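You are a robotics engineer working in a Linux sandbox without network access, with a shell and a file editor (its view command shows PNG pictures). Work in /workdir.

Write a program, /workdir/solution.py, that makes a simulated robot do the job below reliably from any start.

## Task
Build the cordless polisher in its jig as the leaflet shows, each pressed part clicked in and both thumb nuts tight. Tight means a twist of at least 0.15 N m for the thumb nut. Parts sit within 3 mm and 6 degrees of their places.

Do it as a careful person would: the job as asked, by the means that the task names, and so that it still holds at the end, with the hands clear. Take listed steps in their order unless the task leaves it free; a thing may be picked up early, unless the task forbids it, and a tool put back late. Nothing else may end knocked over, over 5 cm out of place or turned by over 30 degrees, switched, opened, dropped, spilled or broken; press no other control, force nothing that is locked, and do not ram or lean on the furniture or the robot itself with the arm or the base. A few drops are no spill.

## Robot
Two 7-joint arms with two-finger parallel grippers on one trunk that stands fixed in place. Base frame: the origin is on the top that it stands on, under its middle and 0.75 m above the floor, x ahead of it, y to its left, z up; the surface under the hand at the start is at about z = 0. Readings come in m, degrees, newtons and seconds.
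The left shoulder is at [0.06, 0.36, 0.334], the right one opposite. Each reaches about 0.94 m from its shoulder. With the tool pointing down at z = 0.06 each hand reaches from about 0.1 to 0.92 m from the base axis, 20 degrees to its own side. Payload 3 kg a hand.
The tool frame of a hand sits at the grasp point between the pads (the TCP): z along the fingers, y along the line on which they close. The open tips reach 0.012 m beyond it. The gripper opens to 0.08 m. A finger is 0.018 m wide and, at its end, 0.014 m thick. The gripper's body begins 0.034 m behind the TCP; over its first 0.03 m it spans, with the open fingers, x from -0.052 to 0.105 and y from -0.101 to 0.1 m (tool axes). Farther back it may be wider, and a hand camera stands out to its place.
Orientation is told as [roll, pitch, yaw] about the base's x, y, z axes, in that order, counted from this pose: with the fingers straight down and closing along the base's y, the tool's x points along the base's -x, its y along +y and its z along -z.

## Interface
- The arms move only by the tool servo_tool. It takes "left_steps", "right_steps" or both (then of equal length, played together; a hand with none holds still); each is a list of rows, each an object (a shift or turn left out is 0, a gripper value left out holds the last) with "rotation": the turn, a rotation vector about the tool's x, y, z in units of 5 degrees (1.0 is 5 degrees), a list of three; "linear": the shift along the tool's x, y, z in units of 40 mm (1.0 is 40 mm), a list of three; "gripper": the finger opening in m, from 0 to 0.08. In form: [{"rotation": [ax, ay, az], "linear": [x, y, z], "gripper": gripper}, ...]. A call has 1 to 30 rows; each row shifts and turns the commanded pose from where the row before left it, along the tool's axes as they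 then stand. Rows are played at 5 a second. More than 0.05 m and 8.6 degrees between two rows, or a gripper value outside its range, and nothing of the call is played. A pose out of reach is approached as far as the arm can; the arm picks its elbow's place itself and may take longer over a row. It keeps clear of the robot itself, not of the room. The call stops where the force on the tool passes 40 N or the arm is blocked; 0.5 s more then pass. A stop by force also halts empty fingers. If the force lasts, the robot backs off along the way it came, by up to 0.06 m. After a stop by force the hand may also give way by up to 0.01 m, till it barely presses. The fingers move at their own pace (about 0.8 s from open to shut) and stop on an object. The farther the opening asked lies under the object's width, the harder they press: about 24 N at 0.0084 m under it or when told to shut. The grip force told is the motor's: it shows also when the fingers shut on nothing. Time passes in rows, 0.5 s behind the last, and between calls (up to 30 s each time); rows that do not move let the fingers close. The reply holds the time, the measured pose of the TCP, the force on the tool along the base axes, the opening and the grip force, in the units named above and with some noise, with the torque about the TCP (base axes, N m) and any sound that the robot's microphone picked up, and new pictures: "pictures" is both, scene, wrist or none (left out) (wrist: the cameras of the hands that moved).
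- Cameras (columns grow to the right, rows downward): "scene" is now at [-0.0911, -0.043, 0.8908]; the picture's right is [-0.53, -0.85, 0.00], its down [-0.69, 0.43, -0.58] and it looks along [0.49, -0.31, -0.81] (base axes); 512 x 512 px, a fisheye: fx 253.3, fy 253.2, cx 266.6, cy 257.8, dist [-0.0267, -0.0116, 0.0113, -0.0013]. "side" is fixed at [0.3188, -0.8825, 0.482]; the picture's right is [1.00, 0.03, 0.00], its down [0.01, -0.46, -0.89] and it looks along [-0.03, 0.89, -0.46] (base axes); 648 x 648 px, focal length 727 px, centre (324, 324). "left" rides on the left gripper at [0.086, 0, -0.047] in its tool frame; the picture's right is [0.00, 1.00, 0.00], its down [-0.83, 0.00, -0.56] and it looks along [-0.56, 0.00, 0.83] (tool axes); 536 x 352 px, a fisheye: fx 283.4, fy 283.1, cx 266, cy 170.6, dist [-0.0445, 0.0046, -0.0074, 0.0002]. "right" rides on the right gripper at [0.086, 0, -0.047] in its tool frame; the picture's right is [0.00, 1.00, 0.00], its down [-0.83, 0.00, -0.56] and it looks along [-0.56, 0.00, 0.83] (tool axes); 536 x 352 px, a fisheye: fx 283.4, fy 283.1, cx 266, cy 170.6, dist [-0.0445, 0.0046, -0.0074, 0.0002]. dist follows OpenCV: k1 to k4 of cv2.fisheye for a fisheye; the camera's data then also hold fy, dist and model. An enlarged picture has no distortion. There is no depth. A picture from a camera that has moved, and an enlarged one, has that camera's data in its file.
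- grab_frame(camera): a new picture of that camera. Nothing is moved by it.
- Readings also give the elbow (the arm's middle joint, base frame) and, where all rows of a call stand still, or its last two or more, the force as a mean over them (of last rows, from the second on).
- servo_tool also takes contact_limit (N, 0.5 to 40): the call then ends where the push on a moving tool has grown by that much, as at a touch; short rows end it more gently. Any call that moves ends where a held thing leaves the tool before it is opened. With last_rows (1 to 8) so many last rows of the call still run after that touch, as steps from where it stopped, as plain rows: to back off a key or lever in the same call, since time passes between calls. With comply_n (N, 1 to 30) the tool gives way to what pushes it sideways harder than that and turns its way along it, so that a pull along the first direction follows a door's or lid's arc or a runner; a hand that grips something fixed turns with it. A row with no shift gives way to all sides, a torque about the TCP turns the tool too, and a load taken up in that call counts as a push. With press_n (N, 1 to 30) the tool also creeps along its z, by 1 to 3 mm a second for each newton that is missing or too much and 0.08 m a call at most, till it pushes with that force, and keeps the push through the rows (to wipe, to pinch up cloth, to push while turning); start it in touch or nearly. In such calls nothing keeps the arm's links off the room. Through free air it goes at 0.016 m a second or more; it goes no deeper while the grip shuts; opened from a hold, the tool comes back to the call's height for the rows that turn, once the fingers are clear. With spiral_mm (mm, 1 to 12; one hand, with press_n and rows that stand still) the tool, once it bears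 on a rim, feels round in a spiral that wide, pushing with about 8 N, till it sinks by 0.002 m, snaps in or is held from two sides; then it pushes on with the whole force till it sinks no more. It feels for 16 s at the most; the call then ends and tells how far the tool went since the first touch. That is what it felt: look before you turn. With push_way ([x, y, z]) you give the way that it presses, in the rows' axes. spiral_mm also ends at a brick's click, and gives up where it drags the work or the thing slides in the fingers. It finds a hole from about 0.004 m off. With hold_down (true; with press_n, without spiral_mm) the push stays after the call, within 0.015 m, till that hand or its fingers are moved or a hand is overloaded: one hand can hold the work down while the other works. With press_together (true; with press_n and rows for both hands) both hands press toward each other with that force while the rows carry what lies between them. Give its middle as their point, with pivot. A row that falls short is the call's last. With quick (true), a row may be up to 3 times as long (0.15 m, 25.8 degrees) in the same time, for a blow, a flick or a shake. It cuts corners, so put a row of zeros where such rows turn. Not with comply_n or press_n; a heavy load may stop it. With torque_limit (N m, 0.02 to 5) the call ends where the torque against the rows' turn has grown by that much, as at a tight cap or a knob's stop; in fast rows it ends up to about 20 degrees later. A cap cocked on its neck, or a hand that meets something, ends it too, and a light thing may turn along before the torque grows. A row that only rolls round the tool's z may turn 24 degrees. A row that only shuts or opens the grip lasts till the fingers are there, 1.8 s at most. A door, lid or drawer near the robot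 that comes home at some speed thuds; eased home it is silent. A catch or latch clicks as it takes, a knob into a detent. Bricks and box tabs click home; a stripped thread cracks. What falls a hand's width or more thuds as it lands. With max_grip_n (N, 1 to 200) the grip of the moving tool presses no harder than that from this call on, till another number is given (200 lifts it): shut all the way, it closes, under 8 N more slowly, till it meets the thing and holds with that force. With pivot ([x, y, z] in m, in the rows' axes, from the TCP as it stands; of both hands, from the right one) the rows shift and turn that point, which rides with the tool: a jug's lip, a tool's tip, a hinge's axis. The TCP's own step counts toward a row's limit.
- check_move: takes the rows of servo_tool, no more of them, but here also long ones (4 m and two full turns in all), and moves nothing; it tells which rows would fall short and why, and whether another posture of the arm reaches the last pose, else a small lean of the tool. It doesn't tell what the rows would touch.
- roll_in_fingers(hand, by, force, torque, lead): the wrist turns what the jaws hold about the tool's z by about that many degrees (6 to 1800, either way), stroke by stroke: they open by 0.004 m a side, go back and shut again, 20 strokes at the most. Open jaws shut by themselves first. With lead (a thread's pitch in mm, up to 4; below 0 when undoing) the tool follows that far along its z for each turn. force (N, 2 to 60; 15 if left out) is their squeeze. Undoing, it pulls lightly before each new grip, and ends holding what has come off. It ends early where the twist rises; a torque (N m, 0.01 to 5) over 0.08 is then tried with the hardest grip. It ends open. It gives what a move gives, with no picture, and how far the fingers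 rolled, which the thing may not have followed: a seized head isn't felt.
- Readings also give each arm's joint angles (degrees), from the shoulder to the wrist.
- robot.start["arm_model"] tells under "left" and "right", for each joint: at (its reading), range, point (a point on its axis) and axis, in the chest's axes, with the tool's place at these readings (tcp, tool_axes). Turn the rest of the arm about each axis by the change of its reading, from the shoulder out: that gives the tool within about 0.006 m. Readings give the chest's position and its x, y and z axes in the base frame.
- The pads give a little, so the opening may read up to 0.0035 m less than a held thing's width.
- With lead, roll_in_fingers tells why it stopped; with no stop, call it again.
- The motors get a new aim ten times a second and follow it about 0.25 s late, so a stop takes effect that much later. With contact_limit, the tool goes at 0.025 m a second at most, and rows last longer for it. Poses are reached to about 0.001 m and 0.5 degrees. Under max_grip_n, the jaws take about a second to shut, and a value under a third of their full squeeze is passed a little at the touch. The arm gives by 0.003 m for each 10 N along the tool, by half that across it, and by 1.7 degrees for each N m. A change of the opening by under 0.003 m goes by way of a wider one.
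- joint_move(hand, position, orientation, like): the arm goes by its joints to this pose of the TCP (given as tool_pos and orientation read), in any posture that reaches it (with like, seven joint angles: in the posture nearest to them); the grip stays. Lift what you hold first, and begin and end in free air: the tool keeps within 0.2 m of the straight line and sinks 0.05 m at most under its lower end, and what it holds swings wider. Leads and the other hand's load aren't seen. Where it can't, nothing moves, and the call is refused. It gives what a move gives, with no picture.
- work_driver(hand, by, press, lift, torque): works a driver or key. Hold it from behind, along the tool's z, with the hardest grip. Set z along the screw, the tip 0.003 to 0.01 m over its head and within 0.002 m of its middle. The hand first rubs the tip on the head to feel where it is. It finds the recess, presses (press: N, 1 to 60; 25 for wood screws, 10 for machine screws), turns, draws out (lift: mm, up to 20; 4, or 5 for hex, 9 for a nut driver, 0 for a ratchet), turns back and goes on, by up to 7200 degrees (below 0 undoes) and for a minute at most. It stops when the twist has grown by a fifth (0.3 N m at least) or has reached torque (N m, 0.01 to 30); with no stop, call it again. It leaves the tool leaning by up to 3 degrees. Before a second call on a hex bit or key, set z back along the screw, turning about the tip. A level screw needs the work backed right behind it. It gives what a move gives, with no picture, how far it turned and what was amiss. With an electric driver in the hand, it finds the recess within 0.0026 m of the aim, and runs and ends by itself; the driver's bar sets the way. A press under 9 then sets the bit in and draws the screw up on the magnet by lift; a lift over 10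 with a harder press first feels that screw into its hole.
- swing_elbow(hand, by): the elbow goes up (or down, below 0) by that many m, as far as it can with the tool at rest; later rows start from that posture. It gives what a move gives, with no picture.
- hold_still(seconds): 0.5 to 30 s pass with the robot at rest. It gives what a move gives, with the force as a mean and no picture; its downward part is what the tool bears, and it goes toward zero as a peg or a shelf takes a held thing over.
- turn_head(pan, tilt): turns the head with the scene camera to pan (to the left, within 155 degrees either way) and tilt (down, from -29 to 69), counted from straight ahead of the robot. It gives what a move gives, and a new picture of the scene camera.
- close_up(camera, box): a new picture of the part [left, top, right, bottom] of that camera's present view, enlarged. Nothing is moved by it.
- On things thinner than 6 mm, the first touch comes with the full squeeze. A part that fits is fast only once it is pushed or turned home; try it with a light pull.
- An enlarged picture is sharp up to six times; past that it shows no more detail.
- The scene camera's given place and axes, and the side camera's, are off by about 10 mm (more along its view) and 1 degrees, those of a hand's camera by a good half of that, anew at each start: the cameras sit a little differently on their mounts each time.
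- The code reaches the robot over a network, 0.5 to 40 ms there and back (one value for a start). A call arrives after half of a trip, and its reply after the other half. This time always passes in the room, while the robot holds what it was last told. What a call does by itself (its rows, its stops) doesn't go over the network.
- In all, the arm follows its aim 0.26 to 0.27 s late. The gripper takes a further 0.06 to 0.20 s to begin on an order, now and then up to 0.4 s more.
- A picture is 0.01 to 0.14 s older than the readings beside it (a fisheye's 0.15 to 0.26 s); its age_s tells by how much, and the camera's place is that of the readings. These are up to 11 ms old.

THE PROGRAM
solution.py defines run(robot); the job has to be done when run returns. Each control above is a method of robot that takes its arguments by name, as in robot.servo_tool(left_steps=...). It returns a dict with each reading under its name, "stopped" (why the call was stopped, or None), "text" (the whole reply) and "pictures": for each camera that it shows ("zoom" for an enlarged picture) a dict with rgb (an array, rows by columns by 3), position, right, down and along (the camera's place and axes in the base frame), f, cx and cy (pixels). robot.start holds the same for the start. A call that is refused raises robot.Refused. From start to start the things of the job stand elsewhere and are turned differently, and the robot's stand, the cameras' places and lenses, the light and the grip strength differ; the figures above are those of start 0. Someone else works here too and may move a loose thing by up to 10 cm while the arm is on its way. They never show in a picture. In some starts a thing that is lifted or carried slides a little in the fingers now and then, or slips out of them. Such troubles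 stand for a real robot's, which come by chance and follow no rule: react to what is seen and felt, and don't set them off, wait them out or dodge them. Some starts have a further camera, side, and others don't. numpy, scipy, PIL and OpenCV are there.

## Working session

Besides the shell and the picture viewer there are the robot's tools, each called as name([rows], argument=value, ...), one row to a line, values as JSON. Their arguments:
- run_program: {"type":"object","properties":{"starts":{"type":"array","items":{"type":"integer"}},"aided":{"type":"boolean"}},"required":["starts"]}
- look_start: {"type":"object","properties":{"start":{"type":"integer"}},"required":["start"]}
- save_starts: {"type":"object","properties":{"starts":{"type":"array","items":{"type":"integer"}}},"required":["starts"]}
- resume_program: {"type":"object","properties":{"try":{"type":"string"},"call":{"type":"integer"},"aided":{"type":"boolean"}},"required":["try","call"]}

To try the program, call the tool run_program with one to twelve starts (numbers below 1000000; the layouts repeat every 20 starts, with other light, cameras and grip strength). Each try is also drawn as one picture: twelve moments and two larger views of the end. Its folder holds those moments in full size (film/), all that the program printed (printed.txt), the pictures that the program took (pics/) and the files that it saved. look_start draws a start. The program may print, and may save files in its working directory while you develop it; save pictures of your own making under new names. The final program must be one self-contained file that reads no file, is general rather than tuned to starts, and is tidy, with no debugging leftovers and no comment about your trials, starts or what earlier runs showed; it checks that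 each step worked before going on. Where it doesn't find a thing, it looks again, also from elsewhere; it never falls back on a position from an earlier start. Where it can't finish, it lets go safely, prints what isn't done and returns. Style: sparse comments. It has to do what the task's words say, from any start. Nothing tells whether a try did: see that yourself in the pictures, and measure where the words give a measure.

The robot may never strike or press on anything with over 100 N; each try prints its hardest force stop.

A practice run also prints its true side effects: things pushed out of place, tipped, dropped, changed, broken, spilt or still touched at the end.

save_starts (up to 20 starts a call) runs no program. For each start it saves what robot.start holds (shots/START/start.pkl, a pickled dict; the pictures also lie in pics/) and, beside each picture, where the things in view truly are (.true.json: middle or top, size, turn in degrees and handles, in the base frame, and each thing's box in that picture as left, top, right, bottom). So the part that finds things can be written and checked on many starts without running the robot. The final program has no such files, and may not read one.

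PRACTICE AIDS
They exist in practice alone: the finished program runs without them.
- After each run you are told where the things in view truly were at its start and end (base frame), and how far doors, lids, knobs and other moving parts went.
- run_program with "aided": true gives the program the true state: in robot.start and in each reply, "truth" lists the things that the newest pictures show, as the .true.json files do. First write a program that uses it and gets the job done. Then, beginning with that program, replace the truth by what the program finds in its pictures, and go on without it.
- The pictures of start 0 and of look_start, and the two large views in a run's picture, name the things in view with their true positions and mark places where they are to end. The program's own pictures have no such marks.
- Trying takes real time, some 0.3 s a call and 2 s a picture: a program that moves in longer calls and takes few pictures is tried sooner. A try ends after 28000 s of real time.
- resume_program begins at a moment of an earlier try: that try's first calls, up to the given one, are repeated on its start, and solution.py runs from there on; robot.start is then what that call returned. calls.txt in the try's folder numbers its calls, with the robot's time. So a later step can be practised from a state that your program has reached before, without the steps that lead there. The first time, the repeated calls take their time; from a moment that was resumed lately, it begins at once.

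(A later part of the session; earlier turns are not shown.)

```bash
cd /workdir; sed -n 1,400p dev/p3_job.py
```

```text
# ---------------------------------------------------------------- the job

@dataclass(eq=False)
class Step:
    """Heights are those of the part's underside above the mat, except `tip`, which counts from that underside."""
    name: str
    kind: str
    u: float          # place along the housing
    seat: float
    entry: float      # where it would stand on the rim of its seat, or on its pin
    width: float      # between the fingers
    tip: float        # fingertips when it is held
    clicks: bool = False
    pin: Shape = None
    turns: tuple = (0, 180)   # hand's yaw against the housing when it is put in
    offset: float = 0.0       # grip along the part
    leans: tuple = (0, -8, -16)

    @property
    def height(self):
        return SHAPES[self.kind].height


STEPS = [
    Step('ball bearing', 'bearing', SPINDLE_U, 4, 10, 26, 6, turns=(90, 270)),
    Step('geared spindle', 'spindle', SPINDLE_U, 4.3, 15, 8, 34, True),
    Step('spindle bush', 'bush', SPINDLE_U, 20.3, 62.3, 18, 3, pin=SPINDLE_PIN),
    Step('motor', 'motor', POCKETS['motor'][0], 4, 11, 28, 7, turns=(0,), offset=-11, leans=(-8, -16)),
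    Step('switch', 'switch', POCKETS['switch'][0], 4, 11, 24, 11, True),
    Step('speed control', 'speed', POCKETS['speed'][0], 4, 11, 36, 12, True),
    Step('battery pack', 'battery', POCKETS['battery'][0], 4, 11, 38, 11),
    Step('top shell', 'lid', 0, RIM_Z, 41, 56, 9, leans=(0,)),
    Step('first thumb nut', 'nut', STUD_US[0], LID_Z, 47, 19.5, 3, pin=STUD_PIN, leans=(0,)),
    Step('second thumb nut', 'nut', STUD_US[1], LID_Z, 47, 19.5, 3, pin=STUD_PIN, leans=(0,)),
    Step('power button', 'button', POCKETS['switch'][0], 38.2, 47, 17, 3, True, STEM_PIN),
    Step('speed wheel', 'wheel', POCKETS['speed'][0], 38.7, 47, 16, 3, True, STEM_PIN),
    Step('balance ring', 'ring', SPINDLE_U, LID_Z, 62.3, 32, 3, pin=SPINDLE_PIN),
    Step('backing plate', 'plate', SPINDLE_U, 50, 62.3, 50, 8, True, SPINDLE_PIN),
    Step('polishing pad', 'pad', SPINDLE_U, 71, 77, 56, 8, True, PLATE_PIN),
]
JIG = np.vstack([HOUSING.lines[:, :3], fill(264, 46, FLOOR_Z, step=5)] + [circle(3, 47, u) for u in STUD_US]
                + [fill(164, 10, 12, step=4) + [0, v, 0] for v in (-34, 34)]
                + [fill(11, 34, 12, u, 4) for u in (-143.5, 143.5)])
HOVER, MAT_EDGE = 85.0, 112.0
POSSIBLE, LIKELY, CLEAR, SURE = 0.5, 0.58, 0.72, 0.85  # merits of a sighting


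def bulk(kind):
    """Points on the upper side of a part."""
    shape = SHAPES[kind]
    points = np.vstack([shape.face, *shape.solids] + [rim[::3, :3] for rim in shape.rims])
    return np.vstack([points, fill(274, 56, 24, step=5)]) if kind == 'lid' else points


def aligned(kind, T, like):
    """The same pose of a part, counted with the heading nearest to that of `like`."""
    period = SHAPES[kind].period
    return flat(T[:3, 3], heading(like) + (wrap(heading(T) - heading(like), period) if period else 0))


def alike(kind, a, b):
    return np.linalg.norm((a - b)[:3, 3]) < 4 and abs(wrap(heading(aligned(kind, a, b)) - heading(b))) < 5


def near(a, b):
    return np.hypot(*(a - b)[:2, 3]) < 12


def levelled(step, T):
    """The upright pose that has the gripped stretch of a leaning part in the same place."""
    waist = (step.tip + 3) * UP
    return flat(apply(T, waist) - waist, heading(T))


class Missed(Trouble):
    pass


class Lost(Trouble):
    pass


class Job:
    def __init__(self, robot):
        self.link = Link(robot)
        self.arms = [Arm(self.link, hand) for hand in ('left', 'right')]
        self.arm = self.housing = None
        self.sightings = {kind: [] for kind in SHAPES}
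        self.homes = {}       # where the parts lay at first
        self.fixtures = []
        self.done = []
        self.held = None      # pose of the part in the hand
        self.lost = None      # where the part in work is to be looked for
        self.stuck = None     # a step whose part could not be pressed home
        self.setbacks = 0

    @property
    def mat(self):
        return self.housing[2, 3]

    def seat(self, step):
        return self.housing @ flat([step.u, 0, step.seat])

    # -------------------------------------------------------- getting about

    def use(self, arm):
        if arm is not self.arm:
            if self.arm:
                self.arm.rise(300)
                self.arm.park()
            self.arm = arm
            arm.come(330)
        elif abs(arm.reading('joint angles')[[2, 4]]).max() > 25 and self.held is None:
            arm.rise(160)
            arm.come(200)

    def arms_for(self, place):
        return sorted(self.arms, key=lambda arm: -np.linalg.norm(place[:2] - arm.foot) - 150 * (arm is self.arm))

    def safe_height(self):
        tallest = max([62] + [step.seat + step.height for step in self.done])
        below = TIP if self.held is None else max(TIP, np.linalg.norm(self.held[:3, 3]))
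        return (6 if self.housing is None else self.mat) + tallest + 12 + below

    def way_to(self, goal):
        z, here = self.safe_height(), self.arm.tool
        way = [at_height(here, z)] * int(here[2, 3] < z - 3) + [at_height(goal, z)] * int(goal[2, 3] < z - 3)
        return way + [goal]

    def obstacles(self, but=None):
        points = [apply(self.housing, JIG)] + [apply(holder, circle(12, 10)) for holder in self.fixtures]
        points += [apply(self.seat(step), bulk(step.kind)) for step in self.done]
        points += [apply(T, bulk(kind)) for kind in SHAPES for T in self.wanted(kind) if but is None or not near(T, but)]
        return np.vstack(points)

    def outreach(self, tool):
        """How far the hand's body stands out beyond the housing's axis, away from the robot."""
        body = apply(tool, [[105, 0, -40], [0, 101, -40], [0, -101, -40]])[:, 0].max()
        return max(body, apply(tool, [0, 0, -200])[0] + 30) - self.housing[0, 3]

    def beyond(self, edge):
        """Stands in for whatever is on the bench past the mat."""
        return apply(self.housing, fill(1200, 120, 95, step=12) - [0, (edge + 60) * np.sign(self.housing[1, 0]), 0])

    def carry(self, step, goal):
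        """Takes the held part to a pose of the hand, clear of all things but no higher than need be."""
        arm, load = self.arm, apply(self.held, np.vstack([bulk(step.kind), np.zeros(3)]))
        points = np.vstack([self.obstacles(), self.beyond(max(MAT_EDGE, self.outreach(arm.tool) + 10))])

        def lowest(T):
            about = points[np.hypot(*(points - T[:3, 3])[:, :2].T) < 150]
            heights = self.mat + 14 + load[:, 2].max() + np.arange(0, 190, 3)
            return heights[bisect(heights[:-1], 9, key=lambda z: clearance(at_height(T, z), step.width, about, load))]

        def route(v):
            ends = [arm.tool, at_height(goal, arm.tool[2, 3])]
            across = self.housing[:3, 1]
            lane = [moved(T, across * (v - across @ (T - self.housing)[:3, 3])) for T in ends if v is not None]
            path = arm.path(lane + ends[1:], 20)
            heights = [lowest(T) for T in path]
            heights[-1] = max(heights[-1], goal[2, 3])
            return [at_height(T, max(heights[max(i - 1, 0):i + 2])) for i, T in enumerate(path)] + [goal]

        def exposure(way):
            places = np.array([T[:3, 3] for T in [arm.tool] + way])
            return np.linalg.norm(np.diff(places, axis=0), axis=1) @ (places[1:, 2] - self.mat - load[:, 2].max()) ** 2
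        direct = route(None)
        lanes = [] if step.kind == 'lid' else [route(v) for v in range(-80, 81, 20)]
        way = next(way for way in sorted(lanes + [direct], key=exposure) if way is direct or arm.reaches(way[1::2] + [goal]))
        log('   carry', np.array([T[2, 3] - self.mat - load[:, 2].max() for T in way]).round().astype(int).tolist(), 'x', np.array([T[0, 3] for T in way])[[0, len(way) // 2, -1]].round(), '%.2f' % (exposure(way) / exposure(direct)))  #DEV
        arm.rise(way[0][2, 3], gently=15)
        arm.move(*way[1:], step=24, rest=1)

    # -------------------------------------------------------- finding things

    def begin(self):
        for arm in self.arms:
            arm.rise(420)
        self.arms[1].park()
        guess = self.first_glance()
        for arm in self.arms:
            self.use(arm)
            self.measure_housing(guess if self.housing is None else self.housing)
            for u in (70, 190, 300):
                for kind, merit, T in self.survey(u, 0, [kind for kind in SHAPES if not self.sure_of(kind)]):
                    self.remember(kind, merit, T)
        self.homes = {kind: self.wanted(kind) for kind in SHAPES}
        for kind, known in self.sightings.items():
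            del known[len(self.homes[kind]):]

    def first_glance(self):
        for pan, tilt in ((0, 67), (-30, 60), (30, 60), (0, 50)):
            guess = spot_housing(View(self.link('turn_head', pan=pan, tilt=tilt)['pictures']['scene']))
            if guess is not None:
                return guess
        raise Trouble('the lower shell was not found')

    def visit(self, way):
        """Follows a way with the open hand, if the arm can."""
        if not self.arm.reaches(way):
            return False
        try:
            self.arm.move(*way, opening=80, rest=2)
        except Trouble as trouble:
            log('TROUBLE visit', trouble)  #DEV
            self.arm.rise(200)
            self.arm.come(200)
            return False
        return True

    def view_of(self, target, radius, yaw, lean=0):
        """Takes the hand's camera to face a place. Gives its picture, or None if the arm does not get there."""
        axes = hand_pose(target, yaw, lean)[:3, :3]
        goal = pose(target - axes @ (CAMERA_AT + 185 * CAMERA_AXES[:, 2]), axes)
        if self.housing is not None:
            goal[0, 3] = max(goal[0, 3], self.housing[0, 3] - 80) - max(0, self.outreach(goal) - MAT_EDGE - 45)
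        return self.arm.look(target, radius) if self.visit(self.way_to(goal)) else None

    def measure_housing(self, guess):
        arm, views, poses = self.arm, [], []
        stations = [(60, -90, 0), (65, 0, -20), (-60, 0, 15), (-60, 90, 0)]
        for u, turn, lean in stations + [(0, turn + 20, lean) for _, turn, lean in stations]:
            line = self.arm.outward(guess)
            tag('cal')  #DEV
            view = self.view_of(apply(line, [u, 0, 12]), 78, heading(line) + turn * arm.side, lean)
            T, support = find_housing(view, guess) if view else (None, 0)
            if support < 0.4:
                continue
            log('cal view', desc(T), round(support, 2))  #DEV
            views.append((view, support))
            poses.append(T)
            guess = T
            if len(views) >= 4:
                arm.mount, housing, supports = calibrate([v for v, _ in views], poses, None if self.housing is None else self.mat)
                log('CAL', arm.hand, arm.mount, desc(housing), np.array(supports))  #DEV
                kept = [together / alone for together, (_, alone) in zip(supports, views)]
                if min(kept) > 0.8:
                    break
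                del views[np.argmin(kept)], poses[np.argmin(kept)]
        else:
            raise Trouble(f'the {arm.hand} camera could not measure the lower shell')
        views = [view for view, _ in views]
        if self.housing is None:
            arm.mount, housing, _ = calibrate(views, poses, self.feel_mat(housing))
            log('CAL', arm.hand, arm.mount, desc(housing), np.array(_))  #DEV
        self.housing = housing
        beside = np.vstack([fill(200, 6, 0, step=4) + [0, v, 0] for v in (-50, 50)])
        arm.white = np.median(np.vstack([view.colours(apply(housing, beside)) for view in views]), 0)

    def feel_mat(self, housing):
        """The mat's height, from a touch on a stud."""
        arm, top = self.arm, apply(housing, [STUD_US[0], 0, STUD_Z + TIP])
        arm.move(*self.way_to(hand_pose(top + 8 * UP, heading(arm.outward(housing)))), step=25, opening=0)
        touched = arm.descend(top[2] - 4, 4, 1)
        off = arm.tool[2, 3] - top[2]
        log('   floor', touched, '%.2f' % (housing[2, 3] + off), arm.reading('force'))  #DEV
        arm.rise(self.safe_height())
        arm.grip(80)
        return housing[2, 3] + off * (touched and abs(off) < 3)

    def measure_studs(self):
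        """Sets the housing's pose by its two studs."""
        found = []
        for u in STUD_US:
            foot = self.housing @ flat([u, 0, 0])
            goal = hand_pose(foot[:3, 3] + (45 + HOVER) * UP, heading(self.arm.outward(self.housing)))
            self.arm.move(*self.way_to(goal), rest=2)
            found.append(self.find_pin(STUD_PIN, foot, 42))
        if all(T is not None for T in found):
            first, second = (T[:3, 3] for T in found)
            way = (first - second) / np.linalg.norm(first - second)
            self.housing = flat((first + second - sum(STUD_US) * way) / 2, np.degrees(np.arctan2(way[1], way[0])))
            log('   studs', desc(self.housing), '%.1f' % np.linalg.norm(first - second))  #DEV

    def find_pin(self, shape, foot, height):
        tag('pin', height, foot)  #DEV
        T, support = fit([self.arm.look(foot[:3, 3] + height * UP, 25)], shape, foot, [2, 2, 0, 0, 0, 0])
        log('   pin', round(support, 2), (T - foot)[:2, 3], T[:2, 3])  #DEV
        return T if support > 0.55 else None

    def survey(self, u, v, kinds):
        """Looks out along the mat from a place given against the housing. Gives (kind, merit, pose) of what it sees."""
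        line = self.arm.outward(self.housing)
        way = self.way_to(hand_pose(apply(line, [u, v, 185]), heading(line)))
        if not kinds or not self.visit(way):
            return []
        tag('survey')  #DEV
        view = self.arm.look_around()
        origin = view.camera[:3, 3]
        middle = np.r_[origin[:2] + line[:2, 0] * 0.55 * origin[2], self.mat]
        return [(kind, merit, T) for kind in kinds for merit, T in find(view, kind, middle, 0.7 * origin[2])
                if -175 < T[0, 3] - self.housing[0, 3] < MAT_EDGE + 10]

    def taken(self, kind, merit, T):
        """Whether a spot is known to hold something else."""
        others = [self.seat(step) for step in self.done if abs(self.seat(step)[2, 3] - T[2, 3]) < 8 and step.kind != 'lid']
        others += [other for known in self.sightings.values() for better, other in known if better >= merit]
        return any(near(T, other) for other in others + self.fixtures * (kind != 'spindle'))

    def remember(self, kind, merit, T):
        """Each spot is taken for the part that it looks most like."""
        if merit >= LIKELY and not self.taken(kind, merit, T):
            self.forget(T)
            self.sightings[kind] = sorted(self.sightings[kind] + [(merit, T)], key=lambda known: -known[0])

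    def forget(self, T):
        for known in self.sightings.values():
            known[:] = [(merit, other) for merit, other in known if not near(T, other)]

    def sure_of(self, kind):
        return sum(merit > SURE for merit, _ in self.sightings[kind]) >= sum(step.kind == kind for step in STEPS)

    def wanted(self, kind):
        return [T for _, T in self.sightings[kind][:sum(s.kind == kind and s not in self.done for s in STEPS)]]

    def hunt(self, step, place, reach):
        """Looks at a place from two sides for a part that may stand anyhow. Gives the best (merit, pose)."""
        self.use(self.arms_for(place)[0])
        arm, views, seat, shape = self.arm, [], self.seat(step), SHAPES[step.kind]
        levels = [0]
        if np.hypot(*(apply(self.housing, JIG) - place)[:, :2].T).min() < reach:
            levels += [RIM_Z] + [LID_Z] * (step.seat >= RIM_Z)
        target, radius = np.r_[place[:2], self.mat + 10 + np.mean(levels)], reach + 15 + 60 * (step.kind == 'lid')
        tag('hunt', step.kind, target)  #DEV
        for twist, lean in ((10, 0), (100, 0), (55, 0), (-40, -20), (40, -20), (0, -35), (145, 0)):
            if len(views) < 2:
                view = self.view_of(target, radius, arm.side * (arm.bearing(place) + twist), lean)
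                views += [view] if view else []
        if len(views) < 2:
            return 0.0, None
        expected = [moved(seat, rise * UP) for rise in np.arange(0, step.entry - step.seat + 2, 2)]
        found = find_in_space(views, step.kind, [np.r_[place[:2], self.mat + z] for z in levels], reach, expected)
        built = [self.seat(other) for other in self.done if other.u != step.u and other.kind != 'lid']
        for merit, T in found[:3]: log('   hunt', round(merit, 2), desc(T), 'tilt %.1f' % tilt(T), DEV.truth(step, T))  #DEV
        merit, T = max([(0.0, seat)] + [(merit - 0.25 * any(near(T, other) for other in built), T) for merit, T in found
                                        if not self.taken(step.kind, merit, T)], key=lambda f: f[0])
        if abs(T[2, 3] - self.mat) < 1.5 and tilt(T) < 8:
            T = flat(np.r_[T[:2, 3], self.mat], heading(T))
            T, _ = fit(views, shape, T, [2, 2, 0, 0, 0, 2 * bool(shape.period)])
        return merit, T if tilt(T) > 4 else flat(T[:3, 3], heading(T))

    def leads(self, step, place):
        """Places worth a close look, with their reach: where a part was last, what surveys show, the housing."""
        yield place, 55
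        tried, stations = [], list(product(self.arms, (-30, 70, 180, 300, 400), (0, 75, -50)))

        def remoteness(station):
            arm, u, v = station
            middle = apply(arm.outward(self.housing), [u + 50, 2 * v * arm.side, 0])
            return np.linalg.norm(middle - place) + 100 * (arm is not self.arm)
        while stations:
            arm, u, v = stations.pop(stations.index(min(stations, key=remoteness)))
            self.use(arm)
            for kind, merit, T in self.survey(u, v * arm.side, [step.kind])[:2]:
                if merit > 0.45 and not self.taken(kind, merit, T) and not any(near(T, other) for other in tried):
                    tried.append(T)
                    yield T[:3, 3], 20
        for u in (-95, 0, 95):
            yield apply(self.housing, [u, 0, 0]), 55

    def search(self, step):
        place, self.lost = self.seat(step)[:3, 3] if self.lost is None else self.lost, None
        best = 0.0, None
        for lead in self.leads(step, place):
            best = max(best, self.hunt(step, *lead), key=lambda found: found[0])
            if best[0] > CLEAR:
                break
        if best[0] < POSSIBLE:
            raise Lost(f'the {step.name} was not found')
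        self.remember(step.kind, 1.0, best[1])

    def locate(self, step):
        if self.lost is not None or not self.sightings[step.kind]:
            self.search(step)
        return min(self.wanted(step.kind), key=lambda T: np.linalg.norm((T - self.seat(step))[:2, 3]))

    def look_at(self, step, T):
        radius = min(np.hypot(*bulk(step.kind)[:, :2].T).max(), 60)
        return self.arm.look(T[:3, 3] + step.height / 2 * UP, radius + step.height / 3 + 12)

    def inspect(self, step, T):
        """A close look at a loose part. Gives its pose, or None if it is not where it was seen before."""
        tag('inspect', step.kind, T)  #DEV
        found = find(self.look_at(step, T), step.kind, T[:3, 3], 8, T)
        log('   inspect', [(round(float(m), 2), desc(T), DEV.truth(step, T)) for m, T in found[:1]], np.array([m for m, T in found[1:3]]))  #DEV
        found = [seen for merit, seen in found if merit > max(POSSIBLE, found[0][0] - 0.1) and alike(step.kind, seen, T)]
        return aligned(step.kind, found[0], T) if found else None

    # -------------------------------------------------------- picking up

    def placing_turn(self, step):
        arm, along = self.arm, heading(self.housing)
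        if step.kind == 'nut':
            return self.stroke_start(step) - along
        return min(step.turns, key=lambda turn: abs(arm.side * arm.unwound(along + turn) - 120))

    def grasp(self, step, T, yaw, lean, lift=0):
        height = step.tip + lift + TIP * np.cos(np.radians(lean)) + 9 * abs(np.sin(np.radians(lean)))
```

```bash
cd /workdir; sed -n 400,800p dev/p3_job.py
```

```text
        height = step.tip + lift + TIP * np.cos(np.radians(lean)) + 9 * abs(np.sin(np.radians(lean)))
        return hand_pose(apply(levelled(step, T), [step.offset, 0, height]), yaw, lean)

    def plan(self, step, T):
        """The best grasp that is free and in reach, as (yaw, lean, lift, opening), or None."""
        arm, points, options = self.arm, self.obstacles(T), []
        points = points[np.hypot(*(points - T[:3, 3])[:, :2].T) < 125]
        shape = SHAPES[step.kind]
        yaws = heading(T) + self.placing_turn(step) + np.arange(0, 360, shape.period) if shape.period else np.arange(0, 360, 15)
        lifts = [0] + [lift for lift in (2, 4, 6) if step.tip + lift < min(step.height, shape.face[0, 2]) - 2.4]
        for yaw, lean, lift, spare in product(yaws, step.leans, lifts, (14, 8)):
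            tool = self.grasp(step, T, yaw, lean, lift)
            cant = abs(tool[:3, 1] @ T[:3, 2])
            opening = step.width + spare + 12 * cant
            room = clearance(tool, opening, points)
            twist = arm.side * arm.unwound(yaw) - arm.bearing(T[:3, 3])
            if room > 0.8 and -105 < twist < 195:
                cost = max(0, 7 - room) + abs(lean) / 4 + abs(twist - 50) / 50 + (14 - spare) / 3
                cost += max(0, self.outreach(tool) - MAT_EDGE) / 20
                options.append((cost + 25 * cant + (lift and 10 + lift), yaw, lean, lift, opening))
        tried, barely = set(), None
        for _, yaw, lean, lift, opening in sorted(options):
            tool = self.grasp(step, T, yaw, lean, lift)
            way = self.way_to(moved(tool, HOVER * UP)) + [tool]
            if (yaw, lean) not in tried and arm.reaches(way):
                log('   plan', round(arm.unwound(yaw), 1), lean, lift, round(opening, 1), 'tried', len(tried), 'room %.1f' % clearance(tool, opening, points))  #DEV
                if arm.reaches(way + [moved(tool, shift) for shift in ([-3, 3, -1.5], [-3, -3, -1.5])]):
                    return yaw, lean, lift, opening
                barely = barely or (yaw, lean, lift, opening)
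            tried.add((yaw, lean))
        return barely

    def approach(self, step):
        """Brings the open fingers over the part. Gives the part's pose, the grasp and by how much it is a shallow one."""
        for first in (True, False):
            T = self.locate(step)
            self.lost = T[:3, 3]
            for arm in self.arms_for(T[:3, 3]):
                self.use(arm)
                choice = self.plan(step, T)
                if choice:
                    break
            self.forget(T)
            if not choice:
                raise Lost(f'no way was found to take the {step.name}')
            yaw, lean, lift, opening = choice
            arm.move(*self.way_to(moved(self.grasp(step, T, yaw, lean), HOVER * UP)), opening=opening, rest=2)
            seen = T if tilt(T) > 4 else self.inspect(step, T)
            if seen is not None or not first:
                break
        seen = T if seen is None else seen
        tool = self.grasp(step, seen, yaw + heading(seen) - heading(T), lean, lift)
        above = moved(tool, (min(step.height - step.tip, 14) + 4 + step.width / 2 * np.sin(np.radians(tilt(T)))) * UP)
        arm.move(above, step=25)
        arm.settle(above, within=0.6)
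        return seen, tool, lift

    def pick(self, step):
        T, tool, lift = self.approach(step)
        arm = self.arm
        if arm.descend(tool[2, 3], 5, 4) and arm.tool[2, 3] > tool[2, 3] + 2:
            raise Trouble(f'the fingers met something on their way to the {step.name}')
        arm.grip(0)
        self.link.events -= {'left the tool', 'snap'}
        log('   grip', (arm.tool - tool)[:3, 3], 'gap %.1f' % arm.gap, arm.reading('gripper_force'))  #DEV
        if not arm.holds(step.width):
            raise Trouble(f'the fingers did not close on the {step.name}')
        upright = flat(levelled(step, T)[:3, 3], arm.angles(arm.tool)[0] - self.placing_turn(step))
        self.held, self.lost = np.linalg.inv(arm.tool) @ upright, None
        self.held[1, 3] = 0
        if not self.setbacks:
            self.homes[step.kind].insert(0, T)
            self.fixtures += [T] * (step.kind == 'spindle')
        if (lift or tilt(T) > 4) and self.setbacks < 5:
            raise Trouble(f'the {step.name} has to be set down and taken afresh')

    def set_down(self, step):
        """Puts the held part on a place that it or another part has left."""
        arm, points = self.arm, self.obstacles()
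        radius = min(np.hypot(*bulk(step.kind)[:, :2].T).max(), 30)
        for home in sum(self.homes.values(), self.homes[step.kind]):
            free = np.hypot(*(points - home[:3, 3])[:, :2].T).min() > radius + 2 or step.kind == 'spindle'
            choice = free and self.plan(step, home)
            if choice:
                goal = self.grasp(step, home, *choice[:2])
                goal = moved(goal, home[:3, 3] - (goal @ self.held)[:3, 3])
                self.carry(step, moved(goal, 20 * UP))
                arm.settle(moved(goal, 20 * UP))
                arm.descend(goal[2, 3] - 8, 4, 3)
                if step.kind == 'spindle' and arm.tool[2, 3] > goal[2, 3] + 4:
                    arm.feel_for_hole()
                return

    # -------------------------------------------------------- putting in

    def check_hold(self, step, trust=0.5):
        """Makes sure that the part is still between the fingers, and follows it if it has slid."""
        if not self.arm.holds(step.width):
            raise Trouble(f'the {step.name} is no longer held properly')
        tag('hold', step.kind, self.held)  #DEV
        view, shape = self.arm.look_between_fingers(), SHAPES[step.kind]

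        def seen(drop, pitch, give):
            guess = view.tool @ pose([0, 0, drop], rot('y', pitch)) @ self.held
            T, support = fit([view], shape, guess, [2, 0.3, 2, 0, give, 0.5 * bool(shape.period)], axes=view.tool[:3, :3])
            return support * min(1, Match(view, shape, T, 0.5).seen / in_view), np.linalg.inv(view.tool) @ T
        in_view = Match(view, shape, view.tool @ self.held, 0.5).seen
        support, held = seen(0, 0, 0)
        log('   hold', round(support, 2), (held - self.held)[:3, 3], DEV.truth(step, view.tool @ self.held))  #DEV
        if support < 0.7:
            slid = max((seen(drop, pitch, 3) for drop in (0, 3, 6, 9) for pitch in (0, -12, 12)), key=lambda s: s[0])
            log('   hold alt', round(slid[0], 2), (slid[1] - self.held)[:3, 3], '%.1f' % tilt(slid[1] @ np.linalg.inv(self.held)))  #DEV
            if slid[0] > support + 0.2:
                support, held = slid
        shift = (held - self.held)[:3, 3] * [1, 0, 1]
        if self.setbacks < 2 and step.kind != 'spindle' and (support < 0.45 or tilt(held @ np.linalg.inv(self.held)) > 4):
            raise Trouble(f'the {step.name} has turned in the fingers')
        if support > 0.45 and np.linalg.norm(shift) > 1:
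            self.held = moved(self.held, (shift[2] + 0.6 * shift[0]) * UP if shift[2] > 1.5 else trust * shift)

    def aim(self, step):
        """Looks where exactly the part has to go."""
        arm, seat = self.arm, self.seat(step)
        if step.kind == 'lid':
            self.measure_studs()
            return self.seat(step)
        over = self.grasp(step, seat, heading(seat) + self.placing_turn(step), 0)
        arm.move(*self.way_to(at_height(over, self.mat + step.entry + HOVER + step.tip)), rest=2,
                 opening=60 if self.held is None else None)
        if step.pin:
            T = self.find_pin(step.pin, at_height(seat, self.mat), step.entry - 5)
            return seat if T is None else at_height(T, seat[2, 3])
        tag('seat', step.kind, self.housing)  #DEV
        T, support = fit([arm.look(seat[:3, 3], 55)], HOUSING, self.housing, [1, 1, 0, 0, 0, 0.1], (1.5, 1.2, 0.8, 0.5, 0.5))
        log('   housing', round(support, 2), desc(T))  #DEV
        if support > 0.22:
            self.housing = T
        return self.seat(step)

    def holding_at(self, step, seat, height, shift=(0, 0)):
        """The hand's pose with the held part at a height over the mat, in line with its seat."""
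        return at_height(seat, self.mat) @ flat([*shift, height]) @ np.linalg.inv(self.held)

    def load_height(self):
        return (self.arm.tool @ self.held)[2, 3] - self.mat

    def lower(self, step, height, limit, pace=1.5):
        """Lowers the held part to a height, fingers permitting. True if it met something on the way."""
        height = max(height, RIM_Z + 0.8 - step.tip)
        return self.arm.descend(self.arm.tool[2, 3] + height - self.load_height(), limit, pace)

    def ease(self, step):
        """Lets a wide part slide in the fingers when its catch snatches it."""
        if step.kind in ('plate', 'pad'):
            self.arm.grip(self.arm.gap - 3.6)
            log('   eased', self.arm.gap, self.arm.reading('gripper_force'))  #DEV

    def enter(self, step, seat, trust):
        """Starts the held part into its pocket or onto its pin."""
        arm = self.arm
        self.carry(step, self.holding_at(step, seat, step.entry + 13))
        self.check_hold(step, trust)
        self.ease(step)
        ends = apply(self.held, [[u, 0, 0] for u in ((110, -124) if step.kind == 'lid' else (0,))])

        def blocked(limit):
            met = self.lower(step, step.entry - 4, limit)
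            log('   entry %.1f' % (self.load_height() - step.entry), limit, met, arm.reading('force'))  #DEV
            return met and self.load_height() > step.entry - 1.5
        # A part that is held off its middle would turn in the fingers if it were pushed or dragged round.
        for shift in ((0, 0), (-1, 0), (1, 0), (0, 0.9), (0, -0.9)) if step.offset else ((0, 0),):
            above = self.holding_at(step, seat, step.entry + 4, shift)
            arm.rise(above[2, 3])
            arm.move(above, step=10)
            arm.settle(above, ends)
            if not blocked(4) or not step.offset and not blocked(8):
                return
        if not step.offset:
            arm.feel_for_hole()
        if self.load_height() > step.entry - 1.8:
            raise Missed(f'the {step.name} did not go in')

    def push_home(self, step):
        for tries_left in (2, 1, 0):
            self.lower(step, step.seat + 4, 6, 3)
            self.lower(step, step.seat - 2.5, 8)
            log('   seat %.1f' % (self.load_height() - step.seat), self.arm.reading('force'))  #DEV
            if self.load_height() < step.seat + 5 or step.clicks and 'snap' in self.link.events:
                break
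            if not tries_left or step.offset:
                raise Missed(f'the {step.name} stuck on its way in')
            self.arm.feel_for_hole()
        if step.clicks and 'snap' not in self.link.events:
            self.lower(step, step.seat - (6 if step.kind in ('plate', 'pad') else 2.5), 16)
            log('   seat harder %.1f' % (self.load_height() - step.seat), self.arm.reading('force'))  #DEV

    def insert(self, step, seat, trust=0.5):
        """Puts the held part in as far as the fingers can take it."""
        self.enter(step, seat, trust)
        if step.kind != 'nut':
            self.push_home(step)

    def release(self, step):
        self.held = None
        self.arm.grip(step.width + 9)
        self.arm.rise(self.mat + step.seat + step.height + TIP + 12, gently=10)

    def tamp(self, step, limits=(8, 14, 22)):
        """Presses a part home with the fingertips. Gives how high it then stands over its seat."""
        opening = 11 if step.kind in ('bush', 'ring') else 0
        arm, top = self.arm, apply(self.seat(step), [70 * (step.kind == 'lid'), 0, step.height + TIP])
        along = heading(self.housing)
        goal = hand_pose(top + 12 * UP, along + 90 * round((arm.angles(arm.tool)[0] - along) / 90))
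        if near(arm.tool, goal) and arm.tool[2, 3] < goal[2, 3] + 10:
            arm.move(goal, opening=opening, rest=3)
        else:
            arm.move(*self.way_to(goal), opening=opening)
        arm.settle(goal, within=0.8)
        for limit in limits:
            arm.descend(top[2] - 6, limit)
            proud = arm.tool[2, 3] - top[2]
            log('   tamp', step.kind, limit, '%.1f' % proud, arm.reading('force'))  #DEV
            if proud < 0.8:
                break
        arm.rise(goal[2, 3])
        return proud

    def looks_placed(self, step):
        arm, seat = self.arm, self.seat(step)
        goal = moved(arm.tool, seat[:3, 3] + (step.height + HOVER) * UP - arm.tool[:3, 3])
        arm.move(*self.way_to(goal), opening=60, rest=2)
        tag('placed', step.kind, seat)  #DEV
        view, shape = self.look_at(step, seat), SHAPES[step.kind]
        T, support = fit([view], shape, seat, [1, 1, 0, 0, 0, 0.5 * bool(shape.period)])
        log('   placed', round(support, 2), (T - seat)[:2, 3], '%.2f' % wrap(heading(T) - heading(seat)), 'app %.2f' % appearance(view, step.kind, T), DEV.truth(step, seat))  #DEV
        return support * appearance(view, step.kind, T) > 0.5 and np.linalg.norm((T - seat)[:3, 3]) < 2.8

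    # -------------------------------------------------------- thumb nuts

    def stroke_start(self, step):
        arm = self.arm
        return arm.side * arm.bearing(self.seat(step)[:3, 3]) + (190 if arm.side > 0 else 100)

    def regrip(self, step, stud, yaw, tip, opening):
        """Lets go of the nut, turns back clear of the stems beside it and takes hold again."""
        arm = self.arm
        back = yaw - arm.angles(arm.tool)[0]
        arm.play([{'gripper': (step.width + 6.5) / 1000}, {}] + arm.plumb(arm.tool[2, 3] - self.mat - 62, 10) + roll(-back))
        goal = hand_pose(np.r_[stud, self.mat + tip + TIP], yaw)
        arm.play(arm.rows([goal]) + [{}, {'gripper': opening / 1000}])

    def screw(self, step, stud):
        """Runs down and tightens the nut that the fingers hold on its stud."""
        arm, start = self.arm, self.stroke_start(step)
        self.held = None
        arm.play([{}] * 4, press_n=4, comply_n=2)
        for torque in (0.22, 0.22, 0.18):
            for stroke in range(10):
                if stroke:
                    self.regrip(step, stud, start, 42, step.width - 5)
                stopped = arm.play(roll(280, 0.8 if stroke else 1.2), torque_limit=0.1)
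                log('   stroke', stroke, stopped, arm.tool[:3, 3], round(arm.angles(arm.tool)[0]), 'gap %.1f' % arm.gap, arm.reading('gripper_force'))  #DEV
                if not arm.holds(step.width):
                    raise Trouble(f'the {step.name} is not between the fingers')
                if stopped:
                    break
            self.regrip(step, stud, heading(self.arm.outward(self.housing)) + 30, 39.5, 0)
            reply = self.link('roll_in_fingers', hand=arm.hand, by=120, force=24, torque=torque, lead=1.0)
            log('   roll', [l for l in reply['text'].splitlines() if 'rolled' in l or 'stopped' in l])  #DEV
            if 'rose to the torque' in reply['text']:
                return
            self.regrip(step, stud, start, 42, step.width - 5)
        raise Trouble(f'the {step.name} did not get tight')

    def take_on_stud(self, step, T):
        goal = hand_pose(T[:3, 3] + (step.tip + 2 + TIP) * UP, self.stroke_start(step))
        self.arm.move(*self.way_to(moved(goal, 15 * UP)), opening=step.width + 7)
        self.arm.settle(moved(goal, 15 * UP))
        self.arm.descend(goal[2, 3], 5, 4)
        self.arm.grip(step.width - 5)

    # -------------------------------------------------------- the steps

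    def secure(self, always=False):
        """Presses every stack of clicked parts again for as long as one of them is heard to pop loose."""
        stacks = [[step for step in self.done if step.u == u and step.clicks] for u in (SPINDLE_U, 0, -27)]
        for _ in range(4):
            if not self.link.noticed('pop') and not always:
                return
            always = False
            for stack in filter(None, stacks):
                if stack[-1].kind != 'plate' and self.tamp(stack[-1], (10, 20)) > 2.5:
                    raise Trouble(f'the {stack[-1].name} stands too high')
        raise Trouble('a pressed part keeps coming loose')

    def on_seat(self, step, T):
        seat = self.seat(step)
        turned = abs(wrap(heading(aligned(step.kind, T, seat)) - heading(seat)))
        return np.hypot(*(T - seat)[:2, 3]) < 3 and tilt(T) < 10 and turned < 4 and T[2, 3] < self.mat + step.entry - 0.5

    def is_home(self, step, proud):
        """Whether a part that was let go at this height over its seat is home. In doubt it is pressed and felt."""
        clicked = not step.clicks or 'snap' in self.link.events
        if step.kind == 'plate':  # fingertips on top of it can jam it, so it is only ever pushed by its rim
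            return proud < (2.5 if clicked else 1.2) and (self.looks_placed(step) or self.setbacks > 0)
        return clicked and proud < 1.2 and self.looks_placed(step) or abs(self.tamp(step)) < 2

    def build(self, step):
        T = self.locate(step)
        self.use(self.arms_for(T[:3, 3])[0])
        if not self.on_seat(step, T) or step is self.stuck and step.kind not in ('nut', 'plate'):
            seat = self.aim(step)
            self.pick(step)
            try:
                self.insert(step, seat)
            except Missed:
                log('   MISSED')  #DEV
                self.arm.rise(self.safe_height(), gently=30)
                seat = self.aim(step)
                self.insert(step, seat, trust=1)
        elif step.kind == 'plate':
            seat = T
            self.pick(step)
            self.ease(step)
            self.push_home(step)
        else:
            seat = T
            self.forget(T)
            if step.kind == 'nut':
                self.take_on_stud(step, T)
        self.lost, proud = seat[:3, 3], np.inf
        if step.kind == 'nut':
            self.screw(step, seat[:2, 3])
            proud = 0
        elif self.held is not None:
            proud = self.load_height() - step.seat
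        if proud < np.inf:
            self.release(step)
        if not self.is_home(step, proud):
            self.stuck = step
            raise Trouble(f'the {step.name} is not in its place')
        self.lost = None
        self.done.append(step)

    def recover(self, step):
        """Frees the hand; a part that it still holds is set down. Notes where the part is to be looked for."""
        arm = self.arm
        if self.held is not None:
            try:
                if arm.gap > 3 and arm.reading('gripper_force') > 3 and not self.link.events & {'left the tool', 'snap'}:
                    self.set_down(step)
            except Trouble as trouble:
                print(f'{step.name}: {trouble}')
            self.held, self.lost = None, (arm.tool @ self.held)[:3, 3]
        if arm.gap > 2:
            arm.grip(max(arm.gap + 6, step.width + 9))
        arm.rise(self.safe_height(), gently=20)

    def run(self):
        if not DEV.restore(self):  #DEV
          self.begin()
        for step in STEPS:
            if step in self.done: continue  #DEV
            DEV.save(self, step)  #DEV
            self.setbacks = 0
            while step not in self.done:
                try:
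                    self.build(step)
                except Trouble as trouble:
                    print(f'{step.name}: {trouble}')
                    log('TROUBLE', trouble)  #DEV
                    self.recover(step)
                    self.setbacks += 4 if isinstance(trouble, Lost) else 1
                    if self.setbacks > 7:
                        raise
            self.secure(always=step is STEPS[-1])
            DEV.after(self, step)  #DEV


def roll(angle, lead=0.0):
    """Rows that turn the tool clockwise about its own axis while it advances by `lead`."""
    count = int(np.ceil(abs(angle) / 23.9))
    return [{'rotation': [0, 0, angle / count / 5], 'linear': [0, 0, lead / count / 40]} for _ in range(count)]


def run(robot):
    job = Job(robot)
    try:
        job.run()
    except Exception as trouble:
        log(__import__('traceback').format_exc())  #DEV
        print('Stopped:', trouble)
        print('Not done:', ', '.join(step.name for step in STEPS if step not in job.done))
    if job.arm:
        job.arm.rise(250)
```

```bash
cd /workdir; cat dev/ed.py dev/exp.py dev/tv.py dev/stats.py; cat /tmp/drop.py; cat /tmp/t_new.py; ls runs | tail -30; ls /tmp/*.py
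```

```text
class Ed:
    def __init__(s,f): s.p='/workdir/dev/'+f; s.s=open(s.p).read()
    def r(s,a,b,n=1):
        assert s.s.count(a)>=1,('missing',a[:80]); assert n==0 or s.s.count(a)==n,('count',s.s.count(a),a[:80])
        s.s=s.s.replace(a,b); return s
    def between(s,a,b,new):
        i=s.s.index(a); j=s.s.index(b,i+1); s.s=s.s[:i]+new+s.s[j:]; return s
    def w(s): open(s.p,'w').write(s.s)
"""exp.py file : dev build with run() replaced by the file's"""
import sys,subprocess
subprocess.run([sys.executable,'/workdir/dev/build.py','dev']+sys.argv[2:])
s=open('/workdir/solution.py').read()+open(sys.argv[1]).read()
compile(s,'x','exec'); open('/workdir/solution.py','w').write(s)
import sys,glob,pickle,time; sys.path.insert(0,'/workdir/dev')
from p1_vision import *
from mont import mont
np.set_printoptions(suppress=True,precision=2,linewidth=200)
def ld(f,mount=np.zeros(6),white=None):
    p=pickle.load(open(f,'rb')); t=p.get('tcp'); 
    if t is not None and abs(t).max()<5: t=t*1000
    v=View(p,t,mount,white); v.name=f.split('/')[-1][:-4]; return v
def desc(T): return f"{T[:3,3]} {heading(T):.2f}"
def draw(v,shape,T,im=None,crop=False):
    im=v.lens['rgb'][...,::-1].copy() if im is None else im
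    m=Match(v,shape,T,.5); s=m.support(T); uv=v.project(apply(T,m.points)); k=1
    if crop and len(uv):
        c=(uv.min(0)+uv.max(0))/2; h=np.ptp(uv,axis=0).max()/2+12; k=268/h
        im=cv2.warpAffine(im,np.array([[k,0,268-k*c[0]],[0,k,268-k*c[1]]]),(536,536),flags=cv2.INTER_CUBIC); uv=(uv-c)*k+268
    for u,w in zip(uv,s): cv2.circle(im,(int(u[0]*16),int(u[1]*16)),24 if crop else 16,(0,255,0) if w>.5 else (255,0,255),-1,cv2.LINE_AA,4)
    return im
TRUE=dict(bearing=(307,155),spindle=(232,155),bush=(227,215),motor=(227,280),ring=(227,355),speed=(307,215),switch=(307,270),battery=(302,355),wheel=(209,60),button=(209,-120),nut=(227,-210),nut2=(227,-265),plate=(230,-345),pad=(230,-430),lid=(316,-327))
def recs(run):
    out=[]
    with open(f'/workdir/runs/{run}/views.pkl','rb') as f:
        while True:
            try: out.append(pickle.load(f))
            except EOFError: break
    return out
def mk(r,mount=None,white=None):
    v=View(dict(r['lens'],rgb=cv2.imdecode(r['jpg'],1)),r['tcp'],r['mount'] if mount is None else mount,r['white'] if white is None else white); v.r=r; v.name=f"{r['call']} {r['tag'][0]}"; return v
def bgr(v): return v.lens['rgb'][...,::-1].copy()
def dataset(kinds=None):
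    """kind -> [(view, true pose)] of loose parts"""
    C=pickle.load(open('/workdir/dev/cal3.pkl','rb')); C4=pickle.load(open('/workdir/dev/cal4.pkl','rb')); D={k:[] for k in SHAPES}
    for f in sorted(glob.glob('/workdir/runs/006_start0/[RL]_*_[ab].pkl')):
        h,n,ab=f.split('/')[-1][:-4].split('_'); k='lid' if n[:3]=='top' else n
        D[k].append((ld(f,C[h][0],C[h][2]),flat(np.r_[TRUE[k],6],90)))
    for s in (1,2,3,4):
        nuts=0
        for r in recs(f'021_start{s}'):
            if r['tag'][0]=='inspect' and (s,r['hand'])!=(4,'right'):
                k=r['tag'][1]; key=k
                if k=='nut': key='nut2' if nuts else 'nut'; nuts+=1
                D[k].append((mk(r,C4[s,r['hand']][0]),flat(np.r_[TRUE[key],6],90)))
    return D
"""stats.py NNN ... : per-part statistics from the logs"""
import sys,glob,re,numpy as np,collections
np.set_printoptions(suppress=True,precision=2,linewidth=200)
D=collections.defaultdict(lambda:collections.defaultdict(list)); num=r'-?\d+\.?\d*'
vec=lambda s:[float(x) for x in re.findall(num,s)]
for n in sys.argv[1:]:
  for f in glob.glob(f'/workdir/runs/{n}_start*/log.txt'):
    part=None
    for l in open(f):
        m=re.match(r'\s*\d+ == (.*) call',l)
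        if m: part=m[1]; continue
        w=l.split()
        if len(w)<3: continue
        t=re.search(r'TRUE-off \[(.*?)\]',l); t=vec(t[1]) if t else [np.nan]*3
        if w[1]=='inspect' and '(' in l: D[part]['inspect'].append([vec(l.split('inspect')[1])[0]]+t)
        if w[1]=='hold' and w[2]!='alt': D[part]['hold'].append(vec(l.split('hold')[1])[:4]+t)
        if w[1]=='placed': D[part]['placed'].append(vec(l.split('placed')[1])[:3])
        if w[1]=='pin': D[part]['pin'].append(vec(l.split('pin')[1])[:3])
        if w[1]=='entry': D[part]['entry'].append([float(w[2])>-1.5])
        if w[1]=='SPIRAL': D[part]['spiral'].append(vec(l.split('SPIRAL')[1])[:2])
for p,d in D.items():
    if not p: continue
    s=p[:12].ljust(13)
    for k,v in d.items():
        v=np.array(v,float)
        if k=='entry': s+=f' miss {int(v.sum())}/{len(v)}'
        elif k=='spiral': s+=f' spiral {v.mean(0)}'
        else: s+=f' | {k} {v[:,0].min():.2f}/{v[:,0].mean():.2f} {np.nanmean(v[:,1:],0)}±{np.nanstd(v[:,1:],0).max():.1f}'
    print(s)

TRUE=dict(bearing=[(307,155)],spindle=[(232,155)],bush=[(227,215)],motor=[(227,280)],ring=[(227,355)],speed=[(307,215)],switch=[(307,270)],battery=[(302,355)],wheel=[(209,60)],button=[(209,-120)],nut=[(227,-210),(227,-265)],plate=[(230,-345)],pad=[(230,-430)],lid=[(316,-327)])
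def things():
    th = DEV.things
    while isinstance(th, dict): th = th.get('things') or next(iter(th.values()), None)
    return th or []
def quick_begin(job):
    for arm in job.arms: arm.rise(420)
    job.arms[1].park()
    guess = job.first_glance()
    for arm in job.arms:
        job.use(arm); job.measure_housing(guess if job.housing is None else job.housing)
    for k, ps in TRUE.items():
        job.sightings[k] = [(0.95, flat([*p, job.mat], 90)) for p in ps]
    job.homes = {kind: job.wanted(kind) for kind in SHAPES}
_play, _carry = Arm.play, Job.carry
INJ = dict(on=False, armed=False)
def play(self, rows, **o):
    if INJ['on'] and len(rows) > 6 and any(abs(np.array(r.get('linear', [0, 0, 0]))[:2]).max() > 0.2 for r in rows):
        INJ['on'] = INJ['armed'] = False
        k = int(INJ['rng'].integers(0, len(rows) - 1))
        rows = rows[:k] + [dict(rows[k], gripper=min(self.gap + 12, 80) / 1000)] + rows[k + 1:k + 3]
        _play(self, rows); self.link.events.add('left the tool')
        log('   DROP row', k, self.tool[:3, 3])
        raise Trouble('injected: the held thing left the tool')
    return _play(self, rows, **o)
def carry(self, step, goal):
    INJ['on'] = INJ['armed']
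    try: _carry(self, step, goal)
    finally: INJ['on'] = False
Arm.play, Job.carry = play, carry
def true_of(job, step, near_to):
    th = [t for t in things() if t['name'] in step.name]
    return min(th, key=lambda t: np.linalg.norm(np.array(t['centre'][:2]) * 1000 - near_to[:2])) if th else None
import sys; sys.path.insert(0,'/workdir/dev')
from tv import *
cv2.setNumThreads(1)
G=pickle.load(open('/workdir/dev/drops.pkl','rb'))
ids=[int(a) for a in sys.argv[2:]] or range(len(G)); nv=int(sys.argv[1]); out={}
for i in ids:
    g=G[i]; k=g['kind']; sh=SHAPES[k]
    if k=='lid' or g['t']['tilt']<31 and k!='pad': continue
    V=[mk(r) for r in g['recs'][:nv]]; c=g['c']; t0=time.time()
    rng=np.random.default_rng(i); mid=np.r_[c[:2]+rng.uniform(-28,28,2),38]
    F=[]
    for S in tumbled_guesses(V,sh,mid,55):
        for T in S:
            T,s=fit(V,sh,T,[5,5,5,15,15,15],(3,2.2,1.6,1.2,.8,.5,.5)); F.append((s*min(appearance(v,k,T) for v in V),T))
        if max(f[0] for f in F)>.75: break
    o=sorted(range(len(F)),key=lambda n:-F[n][0]); out[i]=F[o[0]]
    print(i,k,g['t']['tilt'],len(F),[(n,round(F[n][0],2),round(float(np.linalg.norm(apply(F[n][1],[5*(k=='motor'),0,sh.height/2])-c))),round(tilt(F[n][1]))) for n in o[:4]],'%.1fs'%(time.time()-t0),flush=True)
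030_start43
030_start44
030_start45
030_start47
030_start48
031_start37
032_start1
032_start10
032_start11
032_start12
032_start2
032_start3
032_start4
032_start5
032_start6
032_start7
032_start8
032_start9
033_start49
033_start50
033_start51
033_start52
033_start53
033_start54
033_start55
033_start56
033_start57
033_start58
033_start59
033_start60
/tmp/a.py
/tmp/c1.py
/tmp/c2.py
/tmp/c3.py
/tmp/c4.py
/tmp/d1.py
/tmp/d2.py
/tmp/d3.py
/tmp/drop.py
/tmp/e.py
/tmp/e1.py
/tmp/e2.py
/tmp/e3.py
/tmp/e4.py
/tmp/final_v1.py
/tmp/h1.py
/tmp/head.py
/tmp/mech2.py
/tmp/mont.py
/tmp/p3_old.py
/tmp/pr.py
/tmp/show.py
/tmp/t.py
/tmp/t1.py
/tmp/t10.py
/tmp/t11.py
/tmp/t12.py
/tmp/t2.py
/tmp/t3.py
/tmp/t4.py
/tmp/t5.py
/tmp/t6.py
/tmp/t7.py
/tmp/t8.py
/tmp/t9.py
/tmp/t_new.py
/tmp/t_old.py
/tmp/x.py
/tmp/x1.py
```

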